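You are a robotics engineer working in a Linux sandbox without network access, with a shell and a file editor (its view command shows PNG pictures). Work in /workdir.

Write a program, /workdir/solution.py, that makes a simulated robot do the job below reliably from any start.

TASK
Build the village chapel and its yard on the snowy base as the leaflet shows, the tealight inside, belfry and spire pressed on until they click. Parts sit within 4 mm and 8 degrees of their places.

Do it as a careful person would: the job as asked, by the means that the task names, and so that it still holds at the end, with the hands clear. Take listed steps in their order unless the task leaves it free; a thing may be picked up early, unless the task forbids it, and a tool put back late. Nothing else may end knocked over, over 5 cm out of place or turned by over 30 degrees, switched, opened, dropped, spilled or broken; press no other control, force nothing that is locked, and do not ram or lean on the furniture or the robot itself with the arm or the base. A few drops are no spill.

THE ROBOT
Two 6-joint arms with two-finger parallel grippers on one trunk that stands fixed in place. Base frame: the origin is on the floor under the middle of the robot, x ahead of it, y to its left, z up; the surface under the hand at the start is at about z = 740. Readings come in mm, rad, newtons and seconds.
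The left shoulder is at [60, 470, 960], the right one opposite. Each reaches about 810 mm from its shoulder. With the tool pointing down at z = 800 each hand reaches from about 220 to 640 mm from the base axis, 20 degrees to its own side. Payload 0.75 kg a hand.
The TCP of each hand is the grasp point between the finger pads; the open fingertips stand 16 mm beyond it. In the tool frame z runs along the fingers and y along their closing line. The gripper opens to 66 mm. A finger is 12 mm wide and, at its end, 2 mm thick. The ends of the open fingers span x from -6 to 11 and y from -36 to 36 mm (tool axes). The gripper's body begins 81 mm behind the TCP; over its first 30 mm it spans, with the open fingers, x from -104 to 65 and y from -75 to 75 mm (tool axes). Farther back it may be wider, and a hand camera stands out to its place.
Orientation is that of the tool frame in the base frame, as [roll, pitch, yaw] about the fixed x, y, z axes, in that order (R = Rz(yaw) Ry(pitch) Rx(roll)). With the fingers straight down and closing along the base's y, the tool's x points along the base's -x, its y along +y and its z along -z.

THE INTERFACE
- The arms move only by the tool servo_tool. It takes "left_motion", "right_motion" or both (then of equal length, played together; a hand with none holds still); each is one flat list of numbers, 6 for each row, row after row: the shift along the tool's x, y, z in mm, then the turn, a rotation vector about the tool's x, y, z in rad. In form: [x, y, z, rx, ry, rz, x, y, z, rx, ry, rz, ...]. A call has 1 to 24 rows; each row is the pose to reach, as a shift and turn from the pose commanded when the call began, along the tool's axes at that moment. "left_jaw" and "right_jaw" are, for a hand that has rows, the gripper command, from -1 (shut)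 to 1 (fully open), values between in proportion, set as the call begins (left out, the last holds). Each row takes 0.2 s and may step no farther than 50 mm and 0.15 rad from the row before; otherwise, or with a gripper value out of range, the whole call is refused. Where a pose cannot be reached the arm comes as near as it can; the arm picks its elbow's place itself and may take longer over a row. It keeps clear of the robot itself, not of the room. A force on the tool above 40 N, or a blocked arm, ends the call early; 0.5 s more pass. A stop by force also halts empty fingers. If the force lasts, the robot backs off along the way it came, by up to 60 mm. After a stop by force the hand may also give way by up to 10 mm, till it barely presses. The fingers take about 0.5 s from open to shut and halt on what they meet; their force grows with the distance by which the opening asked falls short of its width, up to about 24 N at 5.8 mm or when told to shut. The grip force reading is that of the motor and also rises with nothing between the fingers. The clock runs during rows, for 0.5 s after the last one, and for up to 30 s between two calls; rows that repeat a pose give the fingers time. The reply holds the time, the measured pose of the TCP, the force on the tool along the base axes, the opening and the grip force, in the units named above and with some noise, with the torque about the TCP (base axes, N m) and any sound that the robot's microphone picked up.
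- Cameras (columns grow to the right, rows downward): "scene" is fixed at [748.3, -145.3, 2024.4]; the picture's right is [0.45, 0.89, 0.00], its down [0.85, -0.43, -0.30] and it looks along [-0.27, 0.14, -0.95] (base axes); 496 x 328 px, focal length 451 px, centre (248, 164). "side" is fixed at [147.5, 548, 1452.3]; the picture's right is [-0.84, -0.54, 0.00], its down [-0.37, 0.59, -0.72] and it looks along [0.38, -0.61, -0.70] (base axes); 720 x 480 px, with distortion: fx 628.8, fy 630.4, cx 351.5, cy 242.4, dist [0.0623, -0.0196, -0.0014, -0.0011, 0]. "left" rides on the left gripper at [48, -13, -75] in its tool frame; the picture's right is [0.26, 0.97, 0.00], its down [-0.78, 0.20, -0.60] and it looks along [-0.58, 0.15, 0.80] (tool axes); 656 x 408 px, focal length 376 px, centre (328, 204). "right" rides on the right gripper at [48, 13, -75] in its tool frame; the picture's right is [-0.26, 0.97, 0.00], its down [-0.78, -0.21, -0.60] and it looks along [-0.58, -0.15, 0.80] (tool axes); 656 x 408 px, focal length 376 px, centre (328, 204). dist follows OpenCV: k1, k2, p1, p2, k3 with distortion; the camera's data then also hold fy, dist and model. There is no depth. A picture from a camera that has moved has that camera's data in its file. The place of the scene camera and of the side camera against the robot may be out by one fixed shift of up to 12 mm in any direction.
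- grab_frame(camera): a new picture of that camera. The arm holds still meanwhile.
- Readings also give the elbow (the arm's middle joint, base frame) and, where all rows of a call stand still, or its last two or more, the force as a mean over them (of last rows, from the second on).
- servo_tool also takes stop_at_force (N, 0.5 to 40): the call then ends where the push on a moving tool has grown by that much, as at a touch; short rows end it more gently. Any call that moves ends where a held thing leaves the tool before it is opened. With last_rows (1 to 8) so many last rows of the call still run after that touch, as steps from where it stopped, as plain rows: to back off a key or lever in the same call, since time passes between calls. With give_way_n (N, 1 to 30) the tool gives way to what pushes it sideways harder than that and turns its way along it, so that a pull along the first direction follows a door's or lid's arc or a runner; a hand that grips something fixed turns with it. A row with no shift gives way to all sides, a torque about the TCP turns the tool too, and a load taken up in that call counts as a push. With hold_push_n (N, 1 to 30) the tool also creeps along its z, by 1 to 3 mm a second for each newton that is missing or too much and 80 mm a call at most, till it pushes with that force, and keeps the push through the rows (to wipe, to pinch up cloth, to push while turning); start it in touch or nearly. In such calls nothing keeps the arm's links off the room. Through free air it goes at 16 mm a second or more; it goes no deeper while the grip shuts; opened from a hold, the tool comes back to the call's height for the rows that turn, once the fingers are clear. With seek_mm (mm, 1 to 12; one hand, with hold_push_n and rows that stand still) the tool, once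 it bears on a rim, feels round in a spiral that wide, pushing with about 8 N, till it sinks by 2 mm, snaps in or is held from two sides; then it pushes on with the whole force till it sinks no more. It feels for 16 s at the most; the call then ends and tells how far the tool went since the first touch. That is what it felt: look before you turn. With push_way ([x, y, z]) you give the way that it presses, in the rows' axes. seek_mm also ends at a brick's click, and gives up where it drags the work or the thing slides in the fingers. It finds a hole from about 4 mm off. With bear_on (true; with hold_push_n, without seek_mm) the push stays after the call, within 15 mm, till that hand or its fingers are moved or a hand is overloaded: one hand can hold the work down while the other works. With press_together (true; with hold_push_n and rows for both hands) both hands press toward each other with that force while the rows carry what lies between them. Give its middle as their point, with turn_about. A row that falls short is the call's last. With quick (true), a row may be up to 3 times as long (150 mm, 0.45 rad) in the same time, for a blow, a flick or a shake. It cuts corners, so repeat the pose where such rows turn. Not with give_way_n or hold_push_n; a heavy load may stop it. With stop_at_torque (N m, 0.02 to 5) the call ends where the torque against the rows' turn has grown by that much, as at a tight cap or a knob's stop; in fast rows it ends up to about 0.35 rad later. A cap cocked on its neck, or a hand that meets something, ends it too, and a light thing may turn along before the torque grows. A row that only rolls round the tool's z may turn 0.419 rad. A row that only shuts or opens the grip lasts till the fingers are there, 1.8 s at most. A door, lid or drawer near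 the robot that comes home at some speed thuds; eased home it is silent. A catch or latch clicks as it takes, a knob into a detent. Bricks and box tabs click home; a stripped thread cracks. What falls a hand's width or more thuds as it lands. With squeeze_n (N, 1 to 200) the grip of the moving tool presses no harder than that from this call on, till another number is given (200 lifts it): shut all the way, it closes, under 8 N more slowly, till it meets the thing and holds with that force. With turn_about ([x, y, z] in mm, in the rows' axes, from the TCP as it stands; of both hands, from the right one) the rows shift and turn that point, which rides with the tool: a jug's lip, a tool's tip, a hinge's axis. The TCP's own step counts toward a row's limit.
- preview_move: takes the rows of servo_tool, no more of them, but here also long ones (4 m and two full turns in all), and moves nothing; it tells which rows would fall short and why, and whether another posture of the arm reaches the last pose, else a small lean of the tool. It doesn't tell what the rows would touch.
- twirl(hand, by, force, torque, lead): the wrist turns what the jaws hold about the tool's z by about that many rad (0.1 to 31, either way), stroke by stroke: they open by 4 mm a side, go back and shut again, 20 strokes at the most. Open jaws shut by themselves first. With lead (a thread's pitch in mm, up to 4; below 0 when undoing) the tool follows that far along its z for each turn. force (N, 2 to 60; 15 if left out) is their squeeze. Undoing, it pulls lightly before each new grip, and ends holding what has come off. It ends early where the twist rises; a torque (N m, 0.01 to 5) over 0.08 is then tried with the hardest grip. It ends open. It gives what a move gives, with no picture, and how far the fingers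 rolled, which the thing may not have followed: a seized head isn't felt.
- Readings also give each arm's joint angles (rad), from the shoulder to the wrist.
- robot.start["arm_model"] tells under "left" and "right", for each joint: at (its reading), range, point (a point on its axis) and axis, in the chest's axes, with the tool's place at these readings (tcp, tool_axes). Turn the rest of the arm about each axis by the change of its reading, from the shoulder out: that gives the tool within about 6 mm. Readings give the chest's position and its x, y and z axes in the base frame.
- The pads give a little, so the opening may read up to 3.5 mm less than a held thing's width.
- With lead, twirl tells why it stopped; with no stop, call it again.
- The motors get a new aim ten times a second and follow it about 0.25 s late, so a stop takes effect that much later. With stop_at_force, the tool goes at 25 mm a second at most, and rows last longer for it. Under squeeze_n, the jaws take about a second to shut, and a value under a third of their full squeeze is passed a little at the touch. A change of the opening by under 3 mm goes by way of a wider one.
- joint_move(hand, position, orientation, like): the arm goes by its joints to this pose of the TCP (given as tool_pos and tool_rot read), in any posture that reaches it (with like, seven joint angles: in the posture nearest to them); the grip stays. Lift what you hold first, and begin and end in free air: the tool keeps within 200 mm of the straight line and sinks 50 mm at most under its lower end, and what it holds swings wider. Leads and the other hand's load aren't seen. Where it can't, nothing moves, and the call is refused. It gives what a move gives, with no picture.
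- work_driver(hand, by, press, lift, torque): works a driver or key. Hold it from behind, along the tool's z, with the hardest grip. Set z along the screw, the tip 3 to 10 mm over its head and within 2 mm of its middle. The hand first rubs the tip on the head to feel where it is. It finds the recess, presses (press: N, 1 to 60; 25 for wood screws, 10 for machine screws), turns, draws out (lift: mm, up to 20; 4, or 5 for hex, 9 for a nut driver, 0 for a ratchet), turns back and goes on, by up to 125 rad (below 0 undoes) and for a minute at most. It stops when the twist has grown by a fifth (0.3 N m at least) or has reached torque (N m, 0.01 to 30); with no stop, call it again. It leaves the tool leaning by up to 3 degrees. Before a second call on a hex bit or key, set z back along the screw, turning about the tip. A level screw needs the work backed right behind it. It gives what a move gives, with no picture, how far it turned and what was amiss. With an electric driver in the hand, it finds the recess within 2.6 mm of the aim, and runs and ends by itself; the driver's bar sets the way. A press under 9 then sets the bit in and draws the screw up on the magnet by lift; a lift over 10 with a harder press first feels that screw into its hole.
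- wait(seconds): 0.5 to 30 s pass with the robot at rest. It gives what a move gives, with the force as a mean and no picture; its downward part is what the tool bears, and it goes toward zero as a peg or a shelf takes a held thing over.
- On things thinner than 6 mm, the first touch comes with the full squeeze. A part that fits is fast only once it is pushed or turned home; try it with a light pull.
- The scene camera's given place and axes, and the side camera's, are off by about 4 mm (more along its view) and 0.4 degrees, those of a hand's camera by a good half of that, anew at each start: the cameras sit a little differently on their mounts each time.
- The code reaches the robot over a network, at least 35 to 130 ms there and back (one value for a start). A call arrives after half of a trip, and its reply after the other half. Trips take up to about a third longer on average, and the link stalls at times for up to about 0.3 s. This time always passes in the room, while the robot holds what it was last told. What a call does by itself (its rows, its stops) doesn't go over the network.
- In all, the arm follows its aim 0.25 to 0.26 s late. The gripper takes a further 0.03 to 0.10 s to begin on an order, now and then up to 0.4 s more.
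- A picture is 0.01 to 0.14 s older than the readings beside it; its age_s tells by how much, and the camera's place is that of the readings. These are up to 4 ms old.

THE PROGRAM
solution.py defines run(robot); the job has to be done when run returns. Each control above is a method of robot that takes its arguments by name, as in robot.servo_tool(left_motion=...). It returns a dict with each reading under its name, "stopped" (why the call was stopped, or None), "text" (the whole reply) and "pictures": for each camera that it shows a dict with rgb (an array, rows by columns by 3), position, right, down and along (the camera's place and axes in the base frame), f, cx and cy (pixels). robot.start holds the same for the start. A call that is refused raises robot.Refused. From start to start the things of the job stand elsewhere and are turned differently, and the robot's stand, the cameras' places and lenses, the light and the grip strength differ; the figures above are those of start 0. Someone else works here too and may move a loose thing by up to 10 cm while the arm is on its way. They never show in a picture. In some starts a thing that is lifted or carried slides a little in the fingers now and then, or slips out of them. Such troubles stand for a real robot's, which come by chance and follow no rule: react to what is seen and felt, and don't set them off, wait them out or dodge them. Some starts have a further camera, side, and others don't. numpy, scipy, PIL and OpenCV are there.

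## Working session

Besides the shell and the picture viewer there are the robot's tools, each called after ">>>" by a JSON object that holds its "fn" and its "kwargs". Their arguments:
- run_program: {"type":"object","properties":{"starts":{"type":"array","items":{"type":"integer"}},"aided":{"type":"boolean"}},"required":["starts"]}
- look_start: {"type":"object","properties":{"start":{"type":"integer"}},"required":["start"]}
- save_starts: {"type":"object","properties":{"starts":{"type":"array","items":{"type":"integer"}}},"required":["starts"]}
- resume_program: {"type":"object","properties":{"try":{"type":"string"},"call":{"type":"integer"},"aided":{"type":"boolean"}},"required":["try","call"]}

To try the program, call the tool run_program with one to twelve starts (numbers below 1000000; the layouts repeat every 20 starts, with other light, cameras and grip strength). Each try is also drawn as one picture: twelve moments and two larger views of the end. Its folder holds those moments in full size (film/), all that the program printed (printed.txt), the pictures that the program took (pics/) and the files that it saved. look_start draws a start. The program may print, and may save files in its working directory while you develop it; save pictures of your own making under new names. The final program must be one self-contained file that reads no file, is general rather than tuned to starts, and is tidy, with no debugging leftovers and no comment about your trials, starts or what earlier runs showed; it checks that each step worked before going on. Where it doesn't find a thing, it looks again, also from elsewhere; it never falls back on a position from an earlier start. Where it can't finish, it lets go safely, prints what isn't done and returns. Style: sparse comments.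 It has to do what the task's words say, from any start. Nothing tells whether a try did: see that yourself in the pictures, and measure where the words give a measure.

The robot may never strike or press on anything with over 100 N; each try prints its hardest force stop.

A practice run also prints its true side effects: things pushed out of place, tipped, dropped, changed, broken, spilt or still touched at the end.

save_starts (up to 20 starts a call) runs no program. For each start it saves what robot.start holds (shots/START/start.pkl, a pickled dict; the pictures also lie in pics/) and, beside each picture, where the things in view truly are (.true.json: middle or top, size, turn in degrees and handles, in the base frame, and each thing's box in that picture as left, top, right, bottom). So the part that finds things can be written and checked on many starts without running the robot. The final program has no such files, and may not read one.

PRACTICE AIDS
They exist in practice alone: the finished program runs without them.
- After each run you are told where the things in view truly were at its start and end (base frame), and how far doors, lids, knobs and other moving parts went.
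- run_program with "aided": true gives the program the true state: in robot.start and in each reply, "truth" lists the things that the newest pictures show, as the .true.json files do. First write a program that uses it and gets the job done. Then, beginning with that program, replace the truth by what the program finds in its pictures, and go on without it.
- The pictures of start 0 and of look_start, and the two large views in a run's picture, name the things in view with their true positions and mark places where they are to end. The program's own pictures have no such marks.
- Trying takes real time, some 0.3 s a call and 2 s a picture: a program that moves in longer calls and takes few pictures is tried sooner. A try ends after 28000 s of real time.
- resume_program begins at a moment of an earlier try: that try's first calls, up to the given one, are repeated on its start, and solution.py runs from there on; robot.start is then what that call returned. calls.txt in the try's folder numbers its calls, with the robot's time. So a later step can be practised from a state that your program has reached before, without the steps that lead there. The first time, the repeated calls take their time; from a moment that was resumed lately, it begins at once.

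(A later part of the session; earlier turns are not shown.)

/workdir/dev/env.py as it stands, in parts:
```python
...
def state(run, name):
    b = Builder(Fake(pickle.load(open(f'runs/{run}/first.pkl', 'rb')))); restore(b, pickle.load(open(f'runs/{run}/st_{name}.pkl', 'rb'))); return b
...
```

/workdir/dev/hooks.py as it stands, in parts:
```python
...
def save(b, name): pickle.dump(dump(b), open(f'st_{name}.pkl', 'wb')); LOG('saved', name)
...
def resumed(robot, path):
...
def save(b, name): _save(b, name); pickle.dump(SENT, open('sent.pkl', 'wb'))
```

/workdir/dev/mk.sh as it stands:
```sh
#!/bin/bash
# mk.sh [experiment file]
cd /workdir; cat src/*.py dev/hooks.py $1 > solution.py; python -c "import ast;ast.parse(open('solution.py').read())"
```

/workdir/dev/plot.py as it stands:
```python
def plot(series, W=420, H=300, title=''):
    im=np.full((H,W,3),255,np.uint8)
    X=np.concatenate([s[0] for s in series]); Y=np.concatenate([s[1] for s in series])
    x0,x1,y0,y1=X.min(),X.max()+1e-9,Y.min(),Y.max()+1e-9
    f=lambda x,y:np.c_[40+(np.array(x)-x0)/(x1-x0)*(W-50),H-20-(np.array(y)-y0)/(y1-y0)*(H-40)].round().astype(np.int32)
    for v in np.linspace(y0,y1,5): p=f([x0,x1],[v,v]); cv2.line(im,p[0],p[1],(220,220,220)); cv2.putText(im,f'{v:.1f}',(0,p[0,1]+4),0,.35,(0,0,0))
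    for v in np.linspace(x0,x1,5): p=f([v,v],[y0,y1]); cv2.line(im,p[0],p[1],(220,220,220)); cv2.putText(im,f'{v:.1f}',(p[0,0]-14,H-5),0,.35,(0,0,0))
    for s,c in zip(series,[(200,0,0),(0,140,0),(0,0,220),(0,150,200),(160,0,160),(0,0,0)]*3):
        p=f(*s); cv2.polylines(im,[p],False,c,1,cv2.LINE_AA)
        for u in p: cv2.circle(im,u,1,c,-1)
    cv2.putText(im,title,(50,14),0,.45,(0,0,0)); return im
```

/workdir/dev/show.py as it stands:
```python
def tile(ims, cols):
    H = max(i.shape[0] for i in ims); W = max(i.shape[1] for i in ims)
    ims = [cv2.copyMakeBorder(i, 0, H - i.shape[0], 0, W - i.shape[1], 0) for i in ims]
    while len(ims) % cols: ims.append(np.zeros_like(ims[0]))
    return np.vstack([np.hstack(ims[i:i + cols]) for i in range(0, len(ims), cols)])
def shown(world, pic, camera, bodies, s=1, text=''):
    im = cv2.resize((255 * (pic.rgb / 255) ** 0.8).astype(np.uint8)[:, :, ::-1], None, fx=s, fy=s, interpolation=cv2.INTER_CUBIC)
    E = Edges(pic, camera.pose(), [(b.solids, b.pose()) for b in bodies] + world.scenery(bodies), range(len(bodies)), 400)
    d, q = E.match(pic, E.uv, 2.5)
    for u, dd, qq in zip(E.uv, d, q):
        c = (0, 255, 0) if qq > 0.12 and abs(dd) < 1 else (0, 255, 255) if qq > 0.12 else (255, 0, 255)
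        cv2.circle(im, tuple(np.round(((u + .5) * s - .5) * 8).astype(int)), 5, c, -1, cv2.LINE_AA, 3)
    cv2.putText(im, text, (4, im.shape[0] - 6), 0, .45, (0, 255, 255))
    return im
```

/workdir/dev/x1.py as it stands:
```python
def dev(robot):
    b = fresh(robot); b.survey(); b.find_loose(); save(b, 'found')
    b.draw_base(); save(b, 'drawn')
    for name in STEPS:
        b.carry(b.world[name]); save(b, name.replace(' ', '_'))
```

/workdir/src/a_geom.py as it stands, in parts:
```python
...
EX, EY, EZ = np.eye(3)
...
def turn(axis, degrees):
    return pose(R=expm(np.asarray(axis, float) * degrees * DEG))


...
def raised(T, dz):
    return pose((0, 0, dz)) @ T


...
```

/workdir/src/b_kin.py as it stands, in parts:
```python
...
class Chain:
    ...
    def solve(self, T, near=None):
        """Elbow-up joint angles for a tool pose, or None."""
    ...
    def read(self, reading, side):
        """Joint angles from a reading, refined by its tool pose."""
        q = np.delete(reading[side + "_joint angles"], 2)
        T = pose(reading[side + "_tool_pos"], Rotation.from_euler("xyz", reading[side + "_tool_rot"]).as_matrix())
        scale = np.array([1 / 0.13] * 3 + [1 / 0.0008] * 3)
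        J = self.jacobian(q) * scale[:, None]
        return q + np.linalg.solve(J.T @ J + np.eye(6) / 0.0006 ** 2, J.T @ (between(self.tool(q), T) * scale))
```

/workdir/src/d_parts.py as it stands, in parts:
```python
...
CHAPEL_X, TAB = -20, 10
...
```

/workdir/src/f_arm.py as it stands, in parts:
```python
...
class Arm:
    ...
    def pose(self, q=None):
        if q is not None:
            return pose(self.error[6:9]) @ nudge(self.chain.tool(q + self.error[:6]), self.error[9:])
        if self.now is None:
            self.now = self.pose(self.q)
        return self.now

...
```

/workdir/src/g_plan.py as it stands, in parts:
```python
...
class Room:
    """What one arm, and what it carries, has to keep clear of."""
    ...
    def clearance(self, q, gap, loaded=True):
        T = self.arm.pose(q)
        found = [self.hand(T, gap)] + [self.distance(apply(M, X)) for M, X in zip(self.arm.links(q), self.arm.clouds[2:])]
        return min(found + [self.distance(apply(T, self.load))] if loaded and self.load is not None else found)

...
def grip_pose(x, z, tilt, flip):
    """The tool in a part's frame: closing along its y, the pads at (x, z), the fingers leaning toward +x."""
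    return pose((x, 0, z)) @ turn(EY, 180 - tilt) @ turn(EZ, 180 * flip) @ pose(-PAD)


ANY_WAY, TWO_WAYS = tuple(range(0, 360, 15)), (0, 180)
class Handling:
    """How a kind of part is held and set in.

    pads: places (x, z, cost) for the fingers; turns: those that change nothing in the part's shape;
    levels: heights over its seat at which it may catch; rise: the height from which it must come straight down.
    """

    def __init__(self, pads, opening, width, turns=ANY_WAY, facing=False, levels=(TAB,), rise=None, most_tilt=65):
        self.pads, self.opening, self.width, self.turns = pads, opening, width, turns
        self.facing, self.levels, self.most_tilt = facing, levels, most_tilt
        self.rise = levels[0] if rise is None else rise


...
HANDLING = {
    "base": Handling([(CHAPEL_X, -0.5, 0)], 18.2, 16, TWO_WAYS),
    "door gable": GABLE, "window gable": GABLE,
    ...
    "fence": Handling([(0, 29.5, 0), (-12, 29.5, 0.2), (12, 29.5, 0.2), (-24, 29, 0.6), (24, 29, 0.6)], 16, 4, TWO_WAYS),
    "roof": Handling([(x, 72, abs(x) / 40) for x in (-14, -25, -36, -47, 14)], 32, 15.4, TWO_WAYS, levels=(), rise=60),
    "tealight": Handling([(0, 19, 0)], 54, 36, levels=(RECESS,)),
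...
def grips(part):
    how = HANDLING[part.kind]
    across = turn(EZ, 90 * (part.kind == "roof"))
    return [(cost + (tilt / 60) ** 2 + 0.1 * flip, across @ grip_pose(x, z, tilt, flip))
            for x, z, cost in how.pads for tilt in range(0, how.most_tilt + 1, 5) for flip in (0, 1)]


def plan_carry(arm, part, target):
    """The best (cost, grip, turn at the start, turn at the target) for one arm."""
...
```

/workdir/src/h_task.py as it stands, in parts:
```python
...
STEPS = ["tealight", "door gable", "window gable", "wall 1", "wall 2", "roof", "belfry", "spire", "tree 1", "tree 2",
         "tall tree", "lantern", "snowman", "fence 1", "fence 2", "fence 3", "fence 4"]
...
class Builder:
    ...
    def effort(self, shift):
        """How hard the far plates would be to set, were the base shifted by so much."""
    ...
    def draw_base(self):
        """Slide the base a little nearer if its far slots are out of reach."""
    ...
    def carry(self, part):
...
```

```bash
cd /workdir; cat src/h_task.py; cat dev/env.py dev/sim.py dev/mont.py dev/raw.py dev/crop.py
```

```text
# ---------------------------------------------------------------- the job

AREAS = {  # where to search first, and among which headings
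    "base": (((380, 620), (-150, 120)), np.arange(-114, -65, 4)),
    "rack": (((360, 560), (90, 290)), np.arange(-110, -69, 4)),
    "strip": (((240, 450), (-160, 80)), np.arange(-118, -61, 4)),
    "roof": (((380, 680), (-320, -120)), np.arange(-120, -59, 7.5)),
    "leaflet": (((630, 780), (-150, 200)), np.arange(-110, -69, 4))}
LOOSE = ("tealight", "belfry", "spire")
STEPS = ["tealight", "door gable", "window gable", "wall 1", "wall 2", "roof", "belfry", "spire", "tree 1", "tree 2",
         "tall tree", "lantern", "snowman", "fence 1", "fence 2", "fence 3", "fence 4"]


class Stuck(Exception):
    pass


class Builder:
    def __init__(self, robot):
        self.robot, self.world = robot, World()
        self.left, self.right = self.arms = [Arm(self.world, robot, side) for side in SIDES]
        self.scene = Frame(self.world, "scene", None, Picture(robot.start["pictures"]["scene"]).T, spread(5, 5, 7, 0.4, 0.4, 0.4))
        self.base = self.world["base"]

    # moving and looking

    def go(self, arm, q, gap=None):
        """Take an arm to a posture along a free way."""
        if q is None:
            return False
        for _ in range(3):
            room = Room(arm)
            early = gap is not None and (gap < arm.gap or room.clearance(arm.q, gap) > 10)
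            way = room.route(q, max(gap, arm.gap) if early else arm.gap)
            if way is None:
                return False
            path = []
            for a, b in zip(way, way[1:]):
                far = norm(arm.pose(a)[:3, 3] - arm.pose(b)[:3, 3]) + 1
                path += [a + (b - a) * s for s in (min(15 / far, 0.3), max(1 - 30 / far, 0.5), max(1 - 10 / far, 0.8), 1)]
            if arm.follow(path, jaw=gap if early else None) and norm(arm.pose()[:3, 3] - arm.pose(q)[:3, 3]) < 16:
                return gap is None or early or arm.set_jaw(gap)
            arm.anchor()
        return False

    def withdraw(self, arm):
        if norm(arm.q - home(arm)) > 0.2 and not self.go(arm, home(arm), OPEN):
            raise Stuck(f"the {arm.side} arm has no free way back")

    def look(self, arm, bodies, enough=0.45):
        return self.world.register(arm.picture(), arm.camera, bodies, enough)

    def study(self, arm, bodies, point, interest, **options):
        """Look at some bodies from where it tells most."""
        for q in viewpoints(arm, bodies, point, interest, **options)[:3]:
            if self.go(arm, q):
                return self.look(arm, bodies)
        return None

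    def overview(self, arm, x, y):
        """Take a picture of a part of the table from above."""
        for q in viewpoints(arm, [], np.array([x, y, TABLE_Z]), distances=(330,), heights=(75, 85))[:3]:
            if self.go(arm, q, OPEN):
                return arm.picture()

    # finding things

    def survey(self):
        world = self.world
        for arm in self.arms:
            world.register(arm.sample, arm.camera, arm.fingers)
            arm.anchor()
            arm.follow([home(arm)])
        pic = Picture(self.robot.grab_frame(camera="scene")["pictures"]["scene"])
        for name, (box, yaws) in AREAS.items():
            score, T = world.scan(pic, self.scene, world[name], box, yaws, 1.5)
            world[name].put(None, T, spread(8, 8, 0.2, 0.05, 0.05, 3))
        for name in AREAS:
            world.register(pic, self.scene, [world[name]], 0.3)
        for arm, board in ((self.left, "rack"), (self.right, "strip")):
            interest = np.eye(len(world.P))[arm.cols][:9] * np.r_[np.full(6, 300), 1, 1, 1][:, None]
            bodies = [self.base, world[board], world["roof"]]
            for far in (380, 300, 260, 220):
                if self.study(arm, bodies, self.base.pose()[:3, 3], interest, distances=(far,), heights=(40, 60, 80)):
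                    arm.caution /= 2
            self.withdraw(arm)
            arm.caution = 0

    def find_loose(self):
        arm = self.right
        for x, y in ((380, -215), (500, -215)):
            missing = [self.world[name] for name in LOOSE if not self.world[name].known()]
            pic = missing and self.overview(arm, x, y)
            for part in missing:
                score, T = self.world.scan(pic, arm.camera, part, ((x - 130, x + 130), (y - 120, y + 120)))
                part.put(None, T, spread(4, 4, 0.2, 0.1, 0.1, 0))
                if score < 0.1 or not self.world.register(pic, arm.camera, [part], 0.55):
                    part.put(None, None, np.zeros(6))

    # bringing the base within reach

    def effort(self, shift):
        """How hard the far plates would be to set, were the base shifted by so much."""
        plates = [self.world[name] for name in STEPS[1:5]]
        kept, costs = [(b, b.parent, b.T) for b in plates + [self.base]], []
        self.base.T = pose(shift) @ self.base.T
        for part in plates:
            costs.append(plan_carry(self.left, part, self.target(part))[0])
            part.parent, part.T = self.base, PLACES[part.name]
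        for body, parent, T in kept:
            body.parent, body.T = parent, T
        return max(np.array(costs) - [1.6, 1.6, 3.2, 2.7])

    def draw_base(self):
        """Slide the base a little nearer if its far slots are out of reach."""
        base, way = self.base, np.array([-0.98, 0.2, 0])
        room, rim = Room(self.left, [base], alone=True), apply(base.pose(), base.hulls[0].cloud(8))
        rim[:, 2] = TABLE_Z + 16
        far = 0
        for more in (12, 22, 32, 41):
            if self.effort((far - 6) * way) < 0 or room.distance(rim + more * way) < 10:
                break
            far = more
        if not far:
            return
        target = pose(far * way) @ base.pose()
        cost, grip, angle, _, arm = min(((*plan_carry(a, base, target), a) for a in self.arms), key=lambda p: p[0])
        grip = pose((CHAPEL_X, -1.1, 0)) @ turn(EZ, angle) @ pose((-CHAPEL_X, 0, 0)) @ grip
        self.withdraw(arm.other())
        if self.grasp(arm, base, grip):
            before = arm.pose()
            arm.slide(pose(far * way) @ before, step=4, free=False)
            base.T = pose((*(arm.pose() - before)[:2, 3], 0)) @ base.T
        arm.set_jaw(HANDLING["base"].opening)
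        arm.slide(raised(arm.pose(), 40), free=False)
        base.loosen(spread(2, 2, 0, 0, 0, 1.5))
        self.study(arm, [base], base.pose()[:3, 3], base.against(arm), distances=(260,))

    # one part

    def support(self, part):
        return self.world[SUPPORTS.get(part.name, "base")]

    def target(self, part, angle=0):
        return self.support(part).pose() @ PLACES[part.name] @ turn(EZ, angle)

    def offset(self, part, angle=0):
        return between(self.target(part, angle), part.pose())

    def grasp(self, arm, part, grip):
        """Close a hand on a part, the tool at this pose in its frame; False if it isn't there."""
        how = HANDLING[part.kind]
        near = [part] + [part.parent] * (part.parent is not None)
        if not self.go(arm, arm.solve(raised(part.pose() @ grip, 35)), how.opening):
            raise Stuck(f"no free way to the {part.kind}")
        if self.look(arm, near) is False:
            return False
        arm.slide(raised(part.pose() @ grip, 12))
        arm.settle(raised(part.pose() @ grip, 9), 1.5, 2)
        arm.slide(part.pose() @ grip, free=False)
        self.look(arm, [part])
        arm.settle(part.pose() @ grip, 1.6, 2)
        arm.set_jaw(0)
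        return arm.gap > max(1.8, how.width - 8)

    def lift(self, arm, part):
        part.attach(arm)
        part.loosen(spread(0.6, 1.2, 0.6, 1.2, 1.2, 1.2), inv(part.T) @ pose(PAD))
        arm.slide(raised(arm.pose(), 14), step=5, free=False)
        arm.slide(raised(arm.pose(), 22))

    def watch(self, arm, part, shake=1.0, own=True):
        """Measure a held part against its place, with the other hand's camera and perhaps its own."""
        part.loosen(spread(0.25, 0.1, 0.25, 0.5, 0.7, 0.25) * shake, inv(part.T) @ pose(PAD))
        bodies = list(dict.fromkeys([part, self.support(part), self.base]))
        seen = self.look(arm.other(), bodies)
        return (own and self.look(arm, bodies)) or seen

    def set_in(self, arm, part, angle):
        """Lower a held part into its place, in short pecks wherever it may catch."""
        how = HANDLING[part.kind]

        def lower(heights, free=False):
            path = [arm.solve(raised(self.target(part, angle), dz) @ inv(part.T), arm.q) for dz in heights]
            if any(q is None for q in path):
                raise Stuck(f"the place of the {part.kind} is out of reach")
            arm.follow(path, free)
            return self.offset(part, angle)

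        def down_to(dz):
            now = self.offset(part, angle)[2]
            return np.linspace(now, dz, int(abs(now - dz) / 5) + 2)[1:]

        for level in how.levels:
            if self.offset(part, angle)[2] < level - 1:
                continue
            lower(down_to(level + 6), level == how.levels[0])
            self.watch(arm, part)
            for peck in range(30):
                d = lower([level + 7] * 2 * bool(peck) + [level + 2.5], level == how.levels[0])
                if peck % 3 == 2:
                    self.base.loosen(spread(0.4, 0.4, 0, 0, 0, 0.15))
                    self.watch(arm, part)
                LOG("peck", peck, d * [1, 1, 1, 57, 57, 57])
                if lower([level, level - 3])[2] < level - 0.8:
                    self.watch(arm, part, own=False)
                    if self.offset(part, angle)[2] < level - 0.8:
                        break
            else:
                return False
        for beyond in (2.5, 5, 8):
            d = lower(down_to(-beyond))
            LOG("seat", d * [1, 1, 1, 57, 57, 57], arm.force)
            if d[2] < 0.8 and part.name not in SUPPORTS:
                break
        if part.name in SUPPORTS:
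            for beyond in (12, 16, 20, 25):
                d = lower([-beyond])
                LOG("press", d * [1, 1, 1, 57, 57, 57], arm.force, arm.reply["text"].splitlines()[-4:])
        return True

    def let_go(self, arm, part):
        arm.set_jaw(HANDLING[part.kind].opening)
        part.attach(self.support(part))
        part.loosen(spread(0.7, 0.7, 1.5, 1, 1, 1))
        arm.slide(raised(arm.pose(), 30), step=8)

    def carry(self, part):
        how, support = HANDLING[part.kind], self.support(part)
        plans = [(*plan_carry(arm, part, self.target(part)), arm) for arm in self.arms]
        cost, *plan, arm = min(plans, key=lambda p: p[0])
        if cost == np.inf:
            raise Stuck(f"no way to hold the {part.kind}")
        grip, angle, other = turn(EZ, plan[1]) @ plan[0], plan[2] - plan[1], arm.other()
        LOG("PLAN", part.name, arm.side, cost, plan[1:], apply(plan[0], PAD), 180 - slant(plan[0]))
        self.withdraw(other)
        near = [part] + [part.parent] * (part.parent is not None)
        self.go(arm, arm.q, OPEN) if arm.gap < 50 else None
        self.study(arm, near, apply(part.pose(), (0, 0, 25)), part.against(arm))
        if not self.grasp(arm, part, grip):
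            raise Stuck(f"the {part.kind} wasn't grasped")
        self.lift(arm, part)
        if not self.go(arm, arm.solve(raised(self.target(part, angle), how.rise + 25) @ inv(part.T))):
            raise Stuck(f"no free way to the place of the {part.kind}")
        part.loosen(spread(1.5, 0.3, 1.5, 1, 2.5, 0.5), inv(part.T) @ pose(PAD))
        self.base.loosen(spread(0.5, 0.5, 0, 0, 0, 0.2))
        self.look(arm, list(dict.fromkeys([part, support, self.base])))
        arm.slide(raised(self.target(part, angle), how.rise + 10) @ inv(part.T))
        self.study(other, list(dict.fromkeys([part, support, self.base])), apply(self.target(part), (0, 0, how.rise + 15)), part.against(support))
        if not self.set_in(arm, part, angle):
            raise Stuck(f"the {part.kind} doesn't go in")
        self.let_go(arm, part)
        self.look(other, list(dict.fromkeys([part, support, self.base])))
        self.look(arm, list(dict.fromkeys([part, support, self.base])))
        LOG("PLACED", part.name, self.offset(part, angle) * [1, 1, 1, 57, 57, 57])
        self.withdraw(other)


def run(robot):
    builder = Builder(robot)
    builder.survey()
import pickle, json, time, sys, glob
for f in sorted(glob.glob('src/*.py')): exec(compile(open(f).read(), f, 'exec'))
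exec(open('dev/plot.py').read()); exec(open('dev/show.py').read())
np.set_printoptions(suppress=True, precision=2, linewidth=200)
def truth(s): return json.load(open(f'shots/{s % 20}/pics/000_scene.true.json'))['things']
def tpose(t, z): return pose((*t['centre'][:2], z)) @ turn(EZ, t['yaw'])
def start(s): return pickle.load(open(f'shots/{s}/start.pkl', 'rb'))
class Fake:
    def __init__(s, st): s.start = st
    Refused = Exception
def LOG(*a): print(*a)
def restore(b, d):
    w = b.world; w.P = d['P'].copy()
    for f, x in zip(w.frames, d['frames']):
        if isinstance(f, Arm): f.__dict__.update(x); f.now = None; f.caution = 0
        else: f.T, f.parent = x['T'], None if x['parent'] is None else w.frames[x['parent']]
    b.__dict__.update(d['extra'])
def state(run, name):
    b = Builder(Fake(pickle.load(open(f'runs/{run}/first.pkl', 'rb')))); restore(b, pickle.load(open(f'runs/{run}/st_{name}.pkl', 'rb'))); return b
def view(run, n, k=0):
    """builder before the fit, picture, camera, bodies"""
    d = pickle.load(open(f'runs/{run}/v/{n:04d}_{k}.pkl', 'rb'))
    b = Builder(Fake(pickle.load(open(f'runs/{run}/first.pkl', 'rb')))); restore(b, d['state'])
    p = d['pic']; p['rgb'] = cv2.imdecode(pickle.load(open(f'runs/{run}/v/{n:04d}_0.pkl', 'rb'))['pic']['rgb'], 1)
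    cam = b.world.frames[d['cam']]
    return b, Picture(p), cam, (cam.parent.fingers if d['bodies'][0] == 'finger' else [b.world[x] for x in d['bodies']])
class Fake:
    def __init__(s, st): s.start = st
def laid(s):
    w = World(); rb = Fake(start(s)); A = [Arm(w, rb, x) for x in SIDES]; tr = truth(s); Z = np.zeros(6)
    w['base'].put(None, tpose(tr[0], 760), Z); w['roof'].put(None, tpose(tr[6], 740), Z); w['tealight'].put(None, tpose(tr[1], 740), Z)
    w['rack'].put(None, tpose(dict(centre=(np.array(tr[7]['centre']) + tr[3]['centre']) / 2, yaw=tr[7]['yaw']), 756.4), Z)
    w['strip'].put(None, tpose(tr[13], 756.4), Z)
    pic = Picture(rb.start['pictures']['scene']); cam = Frame(w, 'scene', None, pic.T, Z)
    w['leaflet'].put(None, w.scan(pic, cam, w['leaflet'], ((630, 780), (-150, 200)), np.arange(-110, -69, 4), 1.5)[1], Z)
    w['belfry'].put(None, pose((440, -190, 740)), Z); w['spire'].put(None, pose((440, -265, 740)), Z)
    return w, A
ORDER = ['tealight', 'window gable', 'door gable', 'wall 1', 'wall 2', 'roof', 'belfry', 'spire', 'tree 1', 'tree 2', 'tall tree', 'lantern', 'snowman', 'fence 1', 'fence 2', 'fence 3', 'fence 4']
import sys,cv2,numpy as np,glob
# usage: mont.py out cols scale [rot] files...
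out,cols,sc=sys.argv[1],int(sys.argv[2]),float(sys.argv[3])
fs=sys.argv[4:]; rot=False
if fs[0]=='rot': rot=True; fs=fs[1:]
ims=[]
for f in fs:
    im=cv2.imread(f)
    if rot: im=im[::-1,::-1].copy()
    im=cv2.resize(im,None,fx=sc,fy=sc,interpolation=cv2.INTER_CUBIC if sc>1 else cv2.INTER_AREA)
    cv2.putText(im,f.split('/')[-1][:-4],(5,16),0,0.5,(0,255,255),1); ims.append(im)
H=max(i.shape[0] for i in ims); W=max(i.shape[1] for i in ims)
ims=[cv2.copyMakeBorder(i,0,H-i.shape[0],0,W-i.shape[1],0) for i in ims]
while len(ims)%cols: ims.append(np.zeros_like(ims[0]))
cv2.imwrite(out,np.vstack([np.hstack(ims[i:i+cols]) for i in range(0,len(ims),cols)]))
# raw.py run n... -> view/raw_n.png
import sys,pickle,cv2
for n in sys.argv[2:]:
    cv2.imwrite(f'view/r{n}.png', cv2.imdecode(pickle.load(open(f'runs/{sys.argv[1]}/v/{int(n):04d}_0.pkl','rb'))['pic']['rgb'],1)[:,:,::-1])
import sys,cv2,numpy as np
# crop.py out scale file:x,y,w,h ...  (grid labelled in source px)
out,s=sys.argv[1],float(sys.argv[2]); ims=[]
for a in sys.argv[3:]:
    f,b=a.split(':'); x,y,w,h=map(int,b.split(','))
    im=cv2.imread(f)[y:y+h,x:x+w]
    im=(255*(im/255.)**0.75).astype(np.uint8)
    im=cv2.resize(im,None,fx=s,fy=s,interpolation=cv2.INTER_CUBIC)
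    for u in range((x//20+1)*20,x+w,20):
        U=int((u-x+.5)*s); cv2.line(im,(U,0),(U,6),(0,255,255)); cv2.putText(im,str(u),(U-12,17),0,0.38,(0,255,255))
    for v in range((y//20+1)*20,y+h,20):
        V=int((v-y+.5)*s); cv2.line(im,(0,V),(6,V),(0,255,255)); cv2.putText(im,str(v),(8,V+4),0,0.38,(0,255,255))
    ims.append(im)
H=max(i.shape[0] for i in ims)
cv2.imwrite(out,np.hstack([cv2.copyMakeBorder(i,0,H-i.shape[0],0,4,0) for i in ims]))
```

View /workdir/start0/pics/000_side.png

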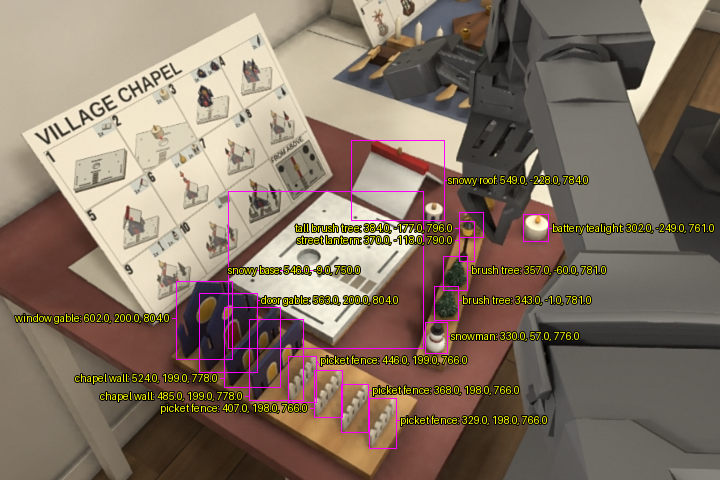

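```bash
cd /workdir; dev/mk.sh dev/x1.py
```

```text
(no output)
```

>>> {"fn": "run_program", "kwargs": {"starts": [1]}}

```text
start 1: the program crashed; ended at 55 s after 25 calls; force stops 0; side effects: none; picture: runs/017_start1/film.png
truly, at the start (base frame, mm): snowy base middle [502.0, -30.0, 750.0], turned -84.0 degrees; battery tealight middle [329.0, -262.0, 761.0], turned -78.0 degrees; door gable middle [531.0, 197.0, 804.0], turned -86.0 degrees; window gable middle [570.0, 200.0, 804.0], turned -86.0 degrees; chapel wall middle [453.0, 193.0, 778.0], turned -86.0 degrees; chapel wall middle [492.0, 195.0, 778.0], turned -86.0 degrees; snowy roof middle [592.0, -250.0, 784.0], turned -90.0 degrees; picket fence middle [297.0, 183.0, 766.0], turned -86.0 degrees; picket fence middle [336.0, 185.0, 766.0], turned -86.0 degrees; picket fence middle [375.0, 188.0, 766.0], turned -86.0 degrees; picket fence middle [414.0, 190.0, 766.0], turned -86.0 degrees; snowman middle [330.0, 68.0, 776.0], turned -90.0 degrees; brush tree middle [331.0, 8.0, 781.0], turned -90.0 degrees; brush tree middle [331.0, -52.0, 781.0], turned -90.0 degrees; street lantern middle [331.0, -112.0, 790.0], turned -90.0 degrees; tall brush tree middle [331.0, -172.0, 796.0], turned -90.0 degrees
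truly, at the end (base frame, mm): snowy base middle [502.0, -30.0, 750.0], turned -84.0 degrees; battery tealight middle [329.0, -262.0, 761.0], turned -78.0 degrees; door gable middle [531.0, 197.0, 804.0], turned -86.0 degrees; window gable middle [570.0, 200.0, 804.0], turned -86.0 degrees; chapel wall middle [453.0, 193.0, 778.0], turned -86.0 degrees; chapel wall middle [492.0, 195.0, 778.0], turned -86.0 degrees; snowy roof middle [592.0, -250.0, 784.0], turned -90.0 degrees; picket fence middle [297.0, 183.0, 766.0], turned -86.0 degrees; picket fence middle [336.0, 185.0, 766.0], turned -86.0 degrees; picket fence middle [375.0, 188.0, 766.0], turned -86.0 degrees; picket fence middle [414.0, 190.0, 766.0], turned -86.0 degrees; snowman middle [330.0, 68.0, 776.0], turned -90.0 degrees; brush tree middle [331.0, 8.0, 781.0], turned -90.0 degrees; brush tree middle [331.0, -52.0, 781.0], turned -90.0 degrees; street lantern middle [331.0, -112.0, 790.0], turned -90.0 degrees; tall brush tree middle [331.0, -172.0, 796.0], turned -90.0 degrees
Traceback (most recent call last):
  File "solution.py", line 1640, in run
    try: (dev if 'dev' in globals() else _run)(RB)
         ~~~~~~~~~~~~~~~~~~~~~~~~~~~~~~~~~~~~~^^^^
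  File "solution.py", line 1671, in dev
    b.draw_base(); save(b, 'drawn')
    ~~~~~~~~~~~^^
  File "solution.py", line 1434, in draw_base
    if self.grasp(arm, base, grip):
       ~~~~~~~~~~^^^^^^^^^^^^^^^^^
  File "solution.py", line 1459, in grasp
    raise Stuck(f"no free way to the {part.kind}")
<run_path>.Stuck: no free way to the base
```

```bash
cd /workdir; cat runs/017_start1/log.txt | cut -c1-220; cat > dev/t9.py <<'E'
exec(open('dev/env.py').read())
b=state('017_start1','end'); base=b.base; way=np.array([-0.98,0.2,0])
for far in (0,12,22,32,41): t=time.time(); print(far,b.effort((far-6)*way), time.time()-t)
target=pose(22*way)@base.pose()
for a in b.arms:
    p=plan_carry(a,base,target); print(a.side,p)
    if len(p)>1:
        grip=pose((CHAPEL_X, -1.1, 0)) @ turn(EZ, p[2]) @ pose((-CHAPEL_X, 0, 0)) @ p[1]
        q=a.solve(raised(base.pose()@grip,35)); print(q, Room(a).clearance(q,18) if q is not None else None)
E
python dev/t9.py
```

```text
[0 0s]   view left finger:53/72 finger:61/72 share 0.79 |u| 1.2 moved [-1.76 -0.41  1.2  -0.02  0.13  0.08]
[2 2s]   move left True at [ 387.7  437.1 1151.5] miss [-0.74 -0.08 -2.71] dq [ 2.  1.  6. -3.  2.  3.] F [ 3.9 -1.4  3.8] gap 65.9
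[2 2s]   view right finger:64/72 finger:54/72 share 0.82 |u| 0.9 moved [-1.54  0.09  0.43 -0.05  0.08  0.08]
[4 4s]   move right True at [ 388.8 -437.6 1150.4] miss [ 0.44 -0.61 -3.74] dq [-1.  5.  6. -2. -1. -6.] F [4.7 0.5 3.6] gap 65.8
[5 7s]   view scene base:166/166 share 1.00 |u| 0.5 moved [ 0.51  1.59  0.36  0.03 -0.01  1.31]
[5 7s]   view scene rack:153/157 share 0.97 |u| 0.6 moved [ 1.27  2.53 -2.45  0.06 -0.04 -0.77]
[5 7s]   view scene strip:90/91 share 0.99 |u| 0.4 moved [-2.23 -2.48 -0.42 -0.03  0.02 -0.09]
[5 7s]   view scene roof:216/220 share 0.98 |u| 0.2 moved [ 0.63  0.2   0.68  0.01 -0.   -0.34]
[5 7s]   view scene leaflet:142/142 share 1.00 |u| 2.2 moved [-2.73 -2.73  3.29 -0.42  0.02 -0.39]
[6 10s]   move left True at [279.9 -25.3 940.1] miss [ 0.26  1.17 -7.64] dq [-3. 11.  6.  4. -3. -1.] F [-3.1  5.5 -0.5] gap 65.9
[7 12s]   view left base:216/220 rack:21/30 roof:133/136 share 0.96 |u| 1.6 moved [-5.19 10.61  4.76  0.73  0.46  1.66]
[8 14s]   move left True at [484.   76.9 937.7] miss [ 0.46 -0.14 -2.02] dq [ 2.  5. -7. -9.  1.  4.] F [-8.1  3.7 -0.2] gap 65.9
[9 15s]   view left base:212/220 rack:2/14 roof:97/116 share 0.89 |u| 1.8 moved [ 2.48 -0.13  0.52 -0.36  0.17  0.28]
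[10 17s]   move left True at [377.2  16.5 867.6] miss [-2.68  1.33 -2.71] dq [ 2.  1.  5.  2.  5. -3.] F [ 2.5 -5.  -0.7] gap 65.9
[11 18s]   view left base:212/216 rack:26/30 roof:169/177 share 0.96 |u| 1.5 moved [ 0.38 -0.07 -0.51 -0.04 -0.15  0.2 ]
[12 19s]   move left True at [404.3 -29.5 847.8] miss [ 1.02 -1.29  3.21] dq [-1. -1. -8.  3.  2.  0.] F [-5.   8.6  0.2] gap 65.9
[13 20s]   view left base:219/219 rack:14/20 roof:16/16 share 0.98 |u| 0.9 moved [-0.08  0.01 -0.22  0.09  0.07 -0.  ]
[14 22s]   move left True at [ 385.9  439.2 1157.9] miss [-2.19  0.68  3.13] dq [  1. -11.   1.  -3.  -0.  -3.] F [ 3.9 -1.3  2.5] gap 65.9
[15 24s]   move right True at [ 392.2 -119.7 1006.4] miss [ 0.45 -0.54 -5.33] dq [ 0.  7.  6. -4. -4.  6.] F [-4.7 -3.3 -0.5] gap 65.8
[16 25s]   view right base:215/220 strip:42/42 roof:63/66 share 0.98 |u| 3.0 moved [-20.45  -6.44  13.01  -1.01   4.96   1.46]
[17 27s]   move right True at [349.2 -81.  894.8] miss [-1.   -0.35 -1.7 ] dq [-0.  4. -2.  6.  5.  1.] F [0.2 1.1 2.8] gap 65.8
[18 28s]   view right base:215/216 strip:8/13 roof:121/124 share 0.97 |u| 1.5 moved [-0.81 -0.72  0.59 -0.1   0.37  0.12]
[19 30s]   move right True at [ 517.1 -116.5  904.9] miss [-0.06 -1.84  0.23] dq [-2. -4.  4. -8.  1. -6.] F [-3.6 -1.5  0.1] gap 65.8
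[20 31s]   view right base:220/220 strip:25/44 roof:0/0 share 0.93 |u| 1.0 moved [ 1.04 -0.6  -0.97  0.08 -0.03  0.12]
[21 33s]   move right True at [401.5 -27.6 841.4] miss [-2.07  1.25 -4.26] dq [ 2.  8. -0.  6. -4.  4.] F [ 3.3  6.4 -1.1] gap 65.8
[22 34s]   view right base:213/217 strip:0/0 roof:22/24 share 0.98 |u| 1.8 moved [ 0.62  0.46  0.52 -0.12 -0.24 -0.12]
[23 36s]   move right True at [ 381.5 -438.  1155.4] miss [-2.99  0.01  5.54] dq [  1. -15.  -3.   0.   2.  -7.] F [4.2 1.8 2.8] gap 65.8
[24 37s]   move right True at [ 336.7 -255.   966.8] miss [ 0.58 -1.23 -4.79] dq [-1.  9.  5. -5. -7.  1.] F [-0.1  0.   1.8] gap 65.8
[25 38s]   view right tealight:79/79 share 1.00 |u| 0.3 moved [ 0.46  0.73 -0.22  0.   -0.01  0.  ]
[25 39s]   view right belfry:100/117 share 0.85 |u| 0.3 moved [-0.23 -0.93  0.09  0.04 -0.01 -0.01]
[25 39s]   view right spire:54/55 share 0.98 |u| 0.2 moved [-0.99 -0.23  0.02  0.01  0.01 -0.01]
[25 39s] saved found
[25 40s] saved end
0 inf 0.2705848217010498
12 0.13754527266890015 0.29541492462158203
22 -0.005232532614655838 0.2869136333465576
32 -0.13324404862148853 0.2541179656982422
41 -0.2452977111437491 0.28624439239501953
left (np.float64(0.7667670655454547), array([[ -0.91,   0.  ,   0.42, -20.99],
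       [  0.  ,   1.  ,   0.  ,   0.  ],
       [ -0.42,   0.  ,  -0.91,  10.62],
       [  0.  ,   0.  ,   0.  ,   1.  ]]), 0, 0)
[ 0.74  1.08  0.69  0.32  1.07 -0.83] 28.0
right (np.float64(0.5885879860983955), array([[ -0.98,   0.  ,   0.17, -18.08],
       [  0.  ,   1.  ,   0.  ,   0.  ],
       [ -0.17,   0.  ,  -0.98,  10.5 ],
       [  0.  ,   0.  ,   0.  ,   1.  ]]), 180, 180)
None None
```

```bash
cd /workdir; python - <<'E'
import re
p='src/g_plan.py'; s=open(p).read()
s=s.replace('''    pads: places (x, z, cost) for the fingers; turns: those that change nothing in the part's shape;
    levels: heights over its seat at which it may catch; rise: the height from which it must come straight down.
    """

    def __init__(self, pads, opening, width, turns=ANY_WAY, facing=False, levels=(TAB,), rise=None, most_tilt=65):
        self.pads, self.opening, self.width, self.turns = pads, opening, width, turns
''','''    pads: places (x, z, cost) for the fingers, in one of the frames; turns: those that change nothing in its shape;
    levels: heights over its seat at which it may catch; rise: the height from which it must come straight down.
    """

    def __init__(self, pads, opening, width, turns=ANY_WAY, facing=False, levels=(TAB,), rise=None, most_tilt=65,
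                 frames=(np.eye(4),)):
        self.pads, self.opening, self.width, self.turns, self.frames = pads, opening, width, turns, frames
''')
s=s.replace('''    "base": Handling([(CHAPEL_X, -0.5, 0)], 18.2, 16, TWO_WAYS),''','''    "base": Handling([(0, -0.5, 0)], 18.2, 16, (0,), frames=[pose((CHAPEL_X, -1.1, 0)) @ turn(EZ, a) for a in TWO_WAYS]),''')
s=s.replace('''32, 15.4, TWO_WAYS, levels=(), rise=60),''','''32, 15.4, TWO_WAYS, levels=(), rise=60,
                     frames=[turn(EZ, 90)]),''')
s=s.replace('''    across = turn(EZ, 90 * (part.kind == "roof"))
    return [(cost + (tilt / 60) ** 2 + 0.1 * flip, across @ grip_pose(x, z, tilt, flip))
''','''    return [(cost + (tilt / 60) ** 2 + 0.1 * flip, frame @ grip_pose(x, z, tilt, flip)) for frame in how.frames
''')
open(p,'w').write(s)
p='src/h_task.py'; s=open(p).read()
s=s.replace('''        cost, grip, angle, _, arm = min(((*plan_carry(a, base, target), a) for a in self.arms), key=lambda p: p[0])
        grip = pose((CHAPEL_X, -1.1, 0)) @ turn(EZ, angle) @ pose((-CHAPEL_X, 0, 0)) @ grip
''','''        cost, grip, _, _, arm = min(((*plan_carry(a, base, target), a) for a in self.arms), key=lambda p: p[0])
''')
open(p,'w').write(s)
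E
cat > dev/x1.py <<'E'
def dev(robot):
    b = resumed(robot, '017_start1/st_found.pkl')
    b.draw_base(); save(b, 'drawn')
    for name in STEPS:
        b.carry(b.world[name]); save(b, name.replace(' ', '_'))
E
dev/mk.sh dev/x1.py; tail -3 runs/017_start1/calls.txt
```

```text
23 52.3 s servo_tool
24 55.0 s servo_tool
25 55.1 s grab_frame
```

>>> {"fn": "resume_program", "kwargs": {"try": "017_start1", "call": 25}}

```text
start 1: the program crashed; ended at 707 s after 448 calls; force stops 0; side effects: none; picture: runs/018_start1/film.png
truly, at the start (base frame, mm): snowy base middle [502.0, -30.0, 750.0], turned -84.0 degrees; battery tealight middle [329.0, -262.0, 761.0], turned -78.0 degrees; door gable middle [531.0, 197.0, 804.0], turned -86.0 degrees; window gable middle [570.0, 200.0, 804.0], turned -86.0 degrees; chapel wall middle [453.0, 193.0, 778.0], turned -86.0 degrees; chapel wall middle [492.0, 195.0, 778.0], turned -86.0 degrees; snowy roof middle [592.0, -250.0, 784.0], turned -90.0 degrees; picket fence middle [297.0, 183.0, 766.0], turned -86.0 degrees; picket fence middle [336.0, 185.0, 766.0], turned -86.0 degrees; picket fence middle [375.0, 188.0, 766.0], turned -86.0 degrees; picket fence middle [414.0, 190.0, 766.0], turned -86.0 degrees; snowman middle [330.0, 68.0, 776.0], turned -90.0 degrees; brush tree middle [331.0, 8.0, 781.0], turned -90.0 degrees; brush tree middle [331.0, -52.0, 781.0], turned -90.0 degrees; street lantern middle [331.0, -112.0, 790.0], turned -90.0 degrees; tall brush tree middle [331.0, -172.0, 796.0], turned -90.0 degrees
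truly, at the end (base frame, mm): snowy base middle [485.0, -30.0, 750.0], turned -85.0 degrees; battery tealight middle [508.0, -8.0, 770.0], turned -178.0 degrees; door gable middle [472.0, -11.0, 807.0], turned -85.0 degrees; window gable middle [546.0, -4.0, 807.0], turned -85.0 degrees; chapel wall middle [511.0, -45.0, 792.0], turned 5.0 degrees; chapel wall middle [505.0, 29.0, 792.0], turned 5.0 degrees; snowy roof middle [510.0, -8.0, 850.0], turned -85.0 degrees; picket fence middle [298.0, 183.0, 766.0], turned -87.0 degrees; picket fence middle [337.0, 186.0, 766.0], turned -87.0 degrees; picket fence middle [376.0, 188.0, 766.0], turned -87.0 degrees; picket fence middle [415.0, 190.0, 766.0], turned -87.0 degrees; snowman middle [450.0, -84.0, 779.0], turned -86.0 degrees; brush tree middle [540.0, 81.0, 784.0], turned -85.0 degrees; brush tree middle [510.0, -124.0, 784.0], turned 80.0 degrees; street lantern middle [433.0, 37.0, 793.0], turned -25.0 degrees; tall brush tree middle [559.0, -104.0, 799.0], turned -84.0 degrees
Traceback (most recent call last):
  File "solution.py", line 1640, in run
    try: (dev if 'dev' in globals() else _run)(RB)
         ~~~~~~~~~~~~~~~~~~~~~~~~~~~~~~~~~~~~~^^^^
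  File "solution.py", line 1673, in dev
    b.carry(b.world[name]); save(b, name.replace(' ', '_'))
    ~~~~~~~^^^^^^^^^^^^^^^
  File "solution.py", line 1545, in carry
    raise Stuck(f"the {part.kind} wasn't grasped")
<run_path>.Stuck: the fence wasn't grasped
```

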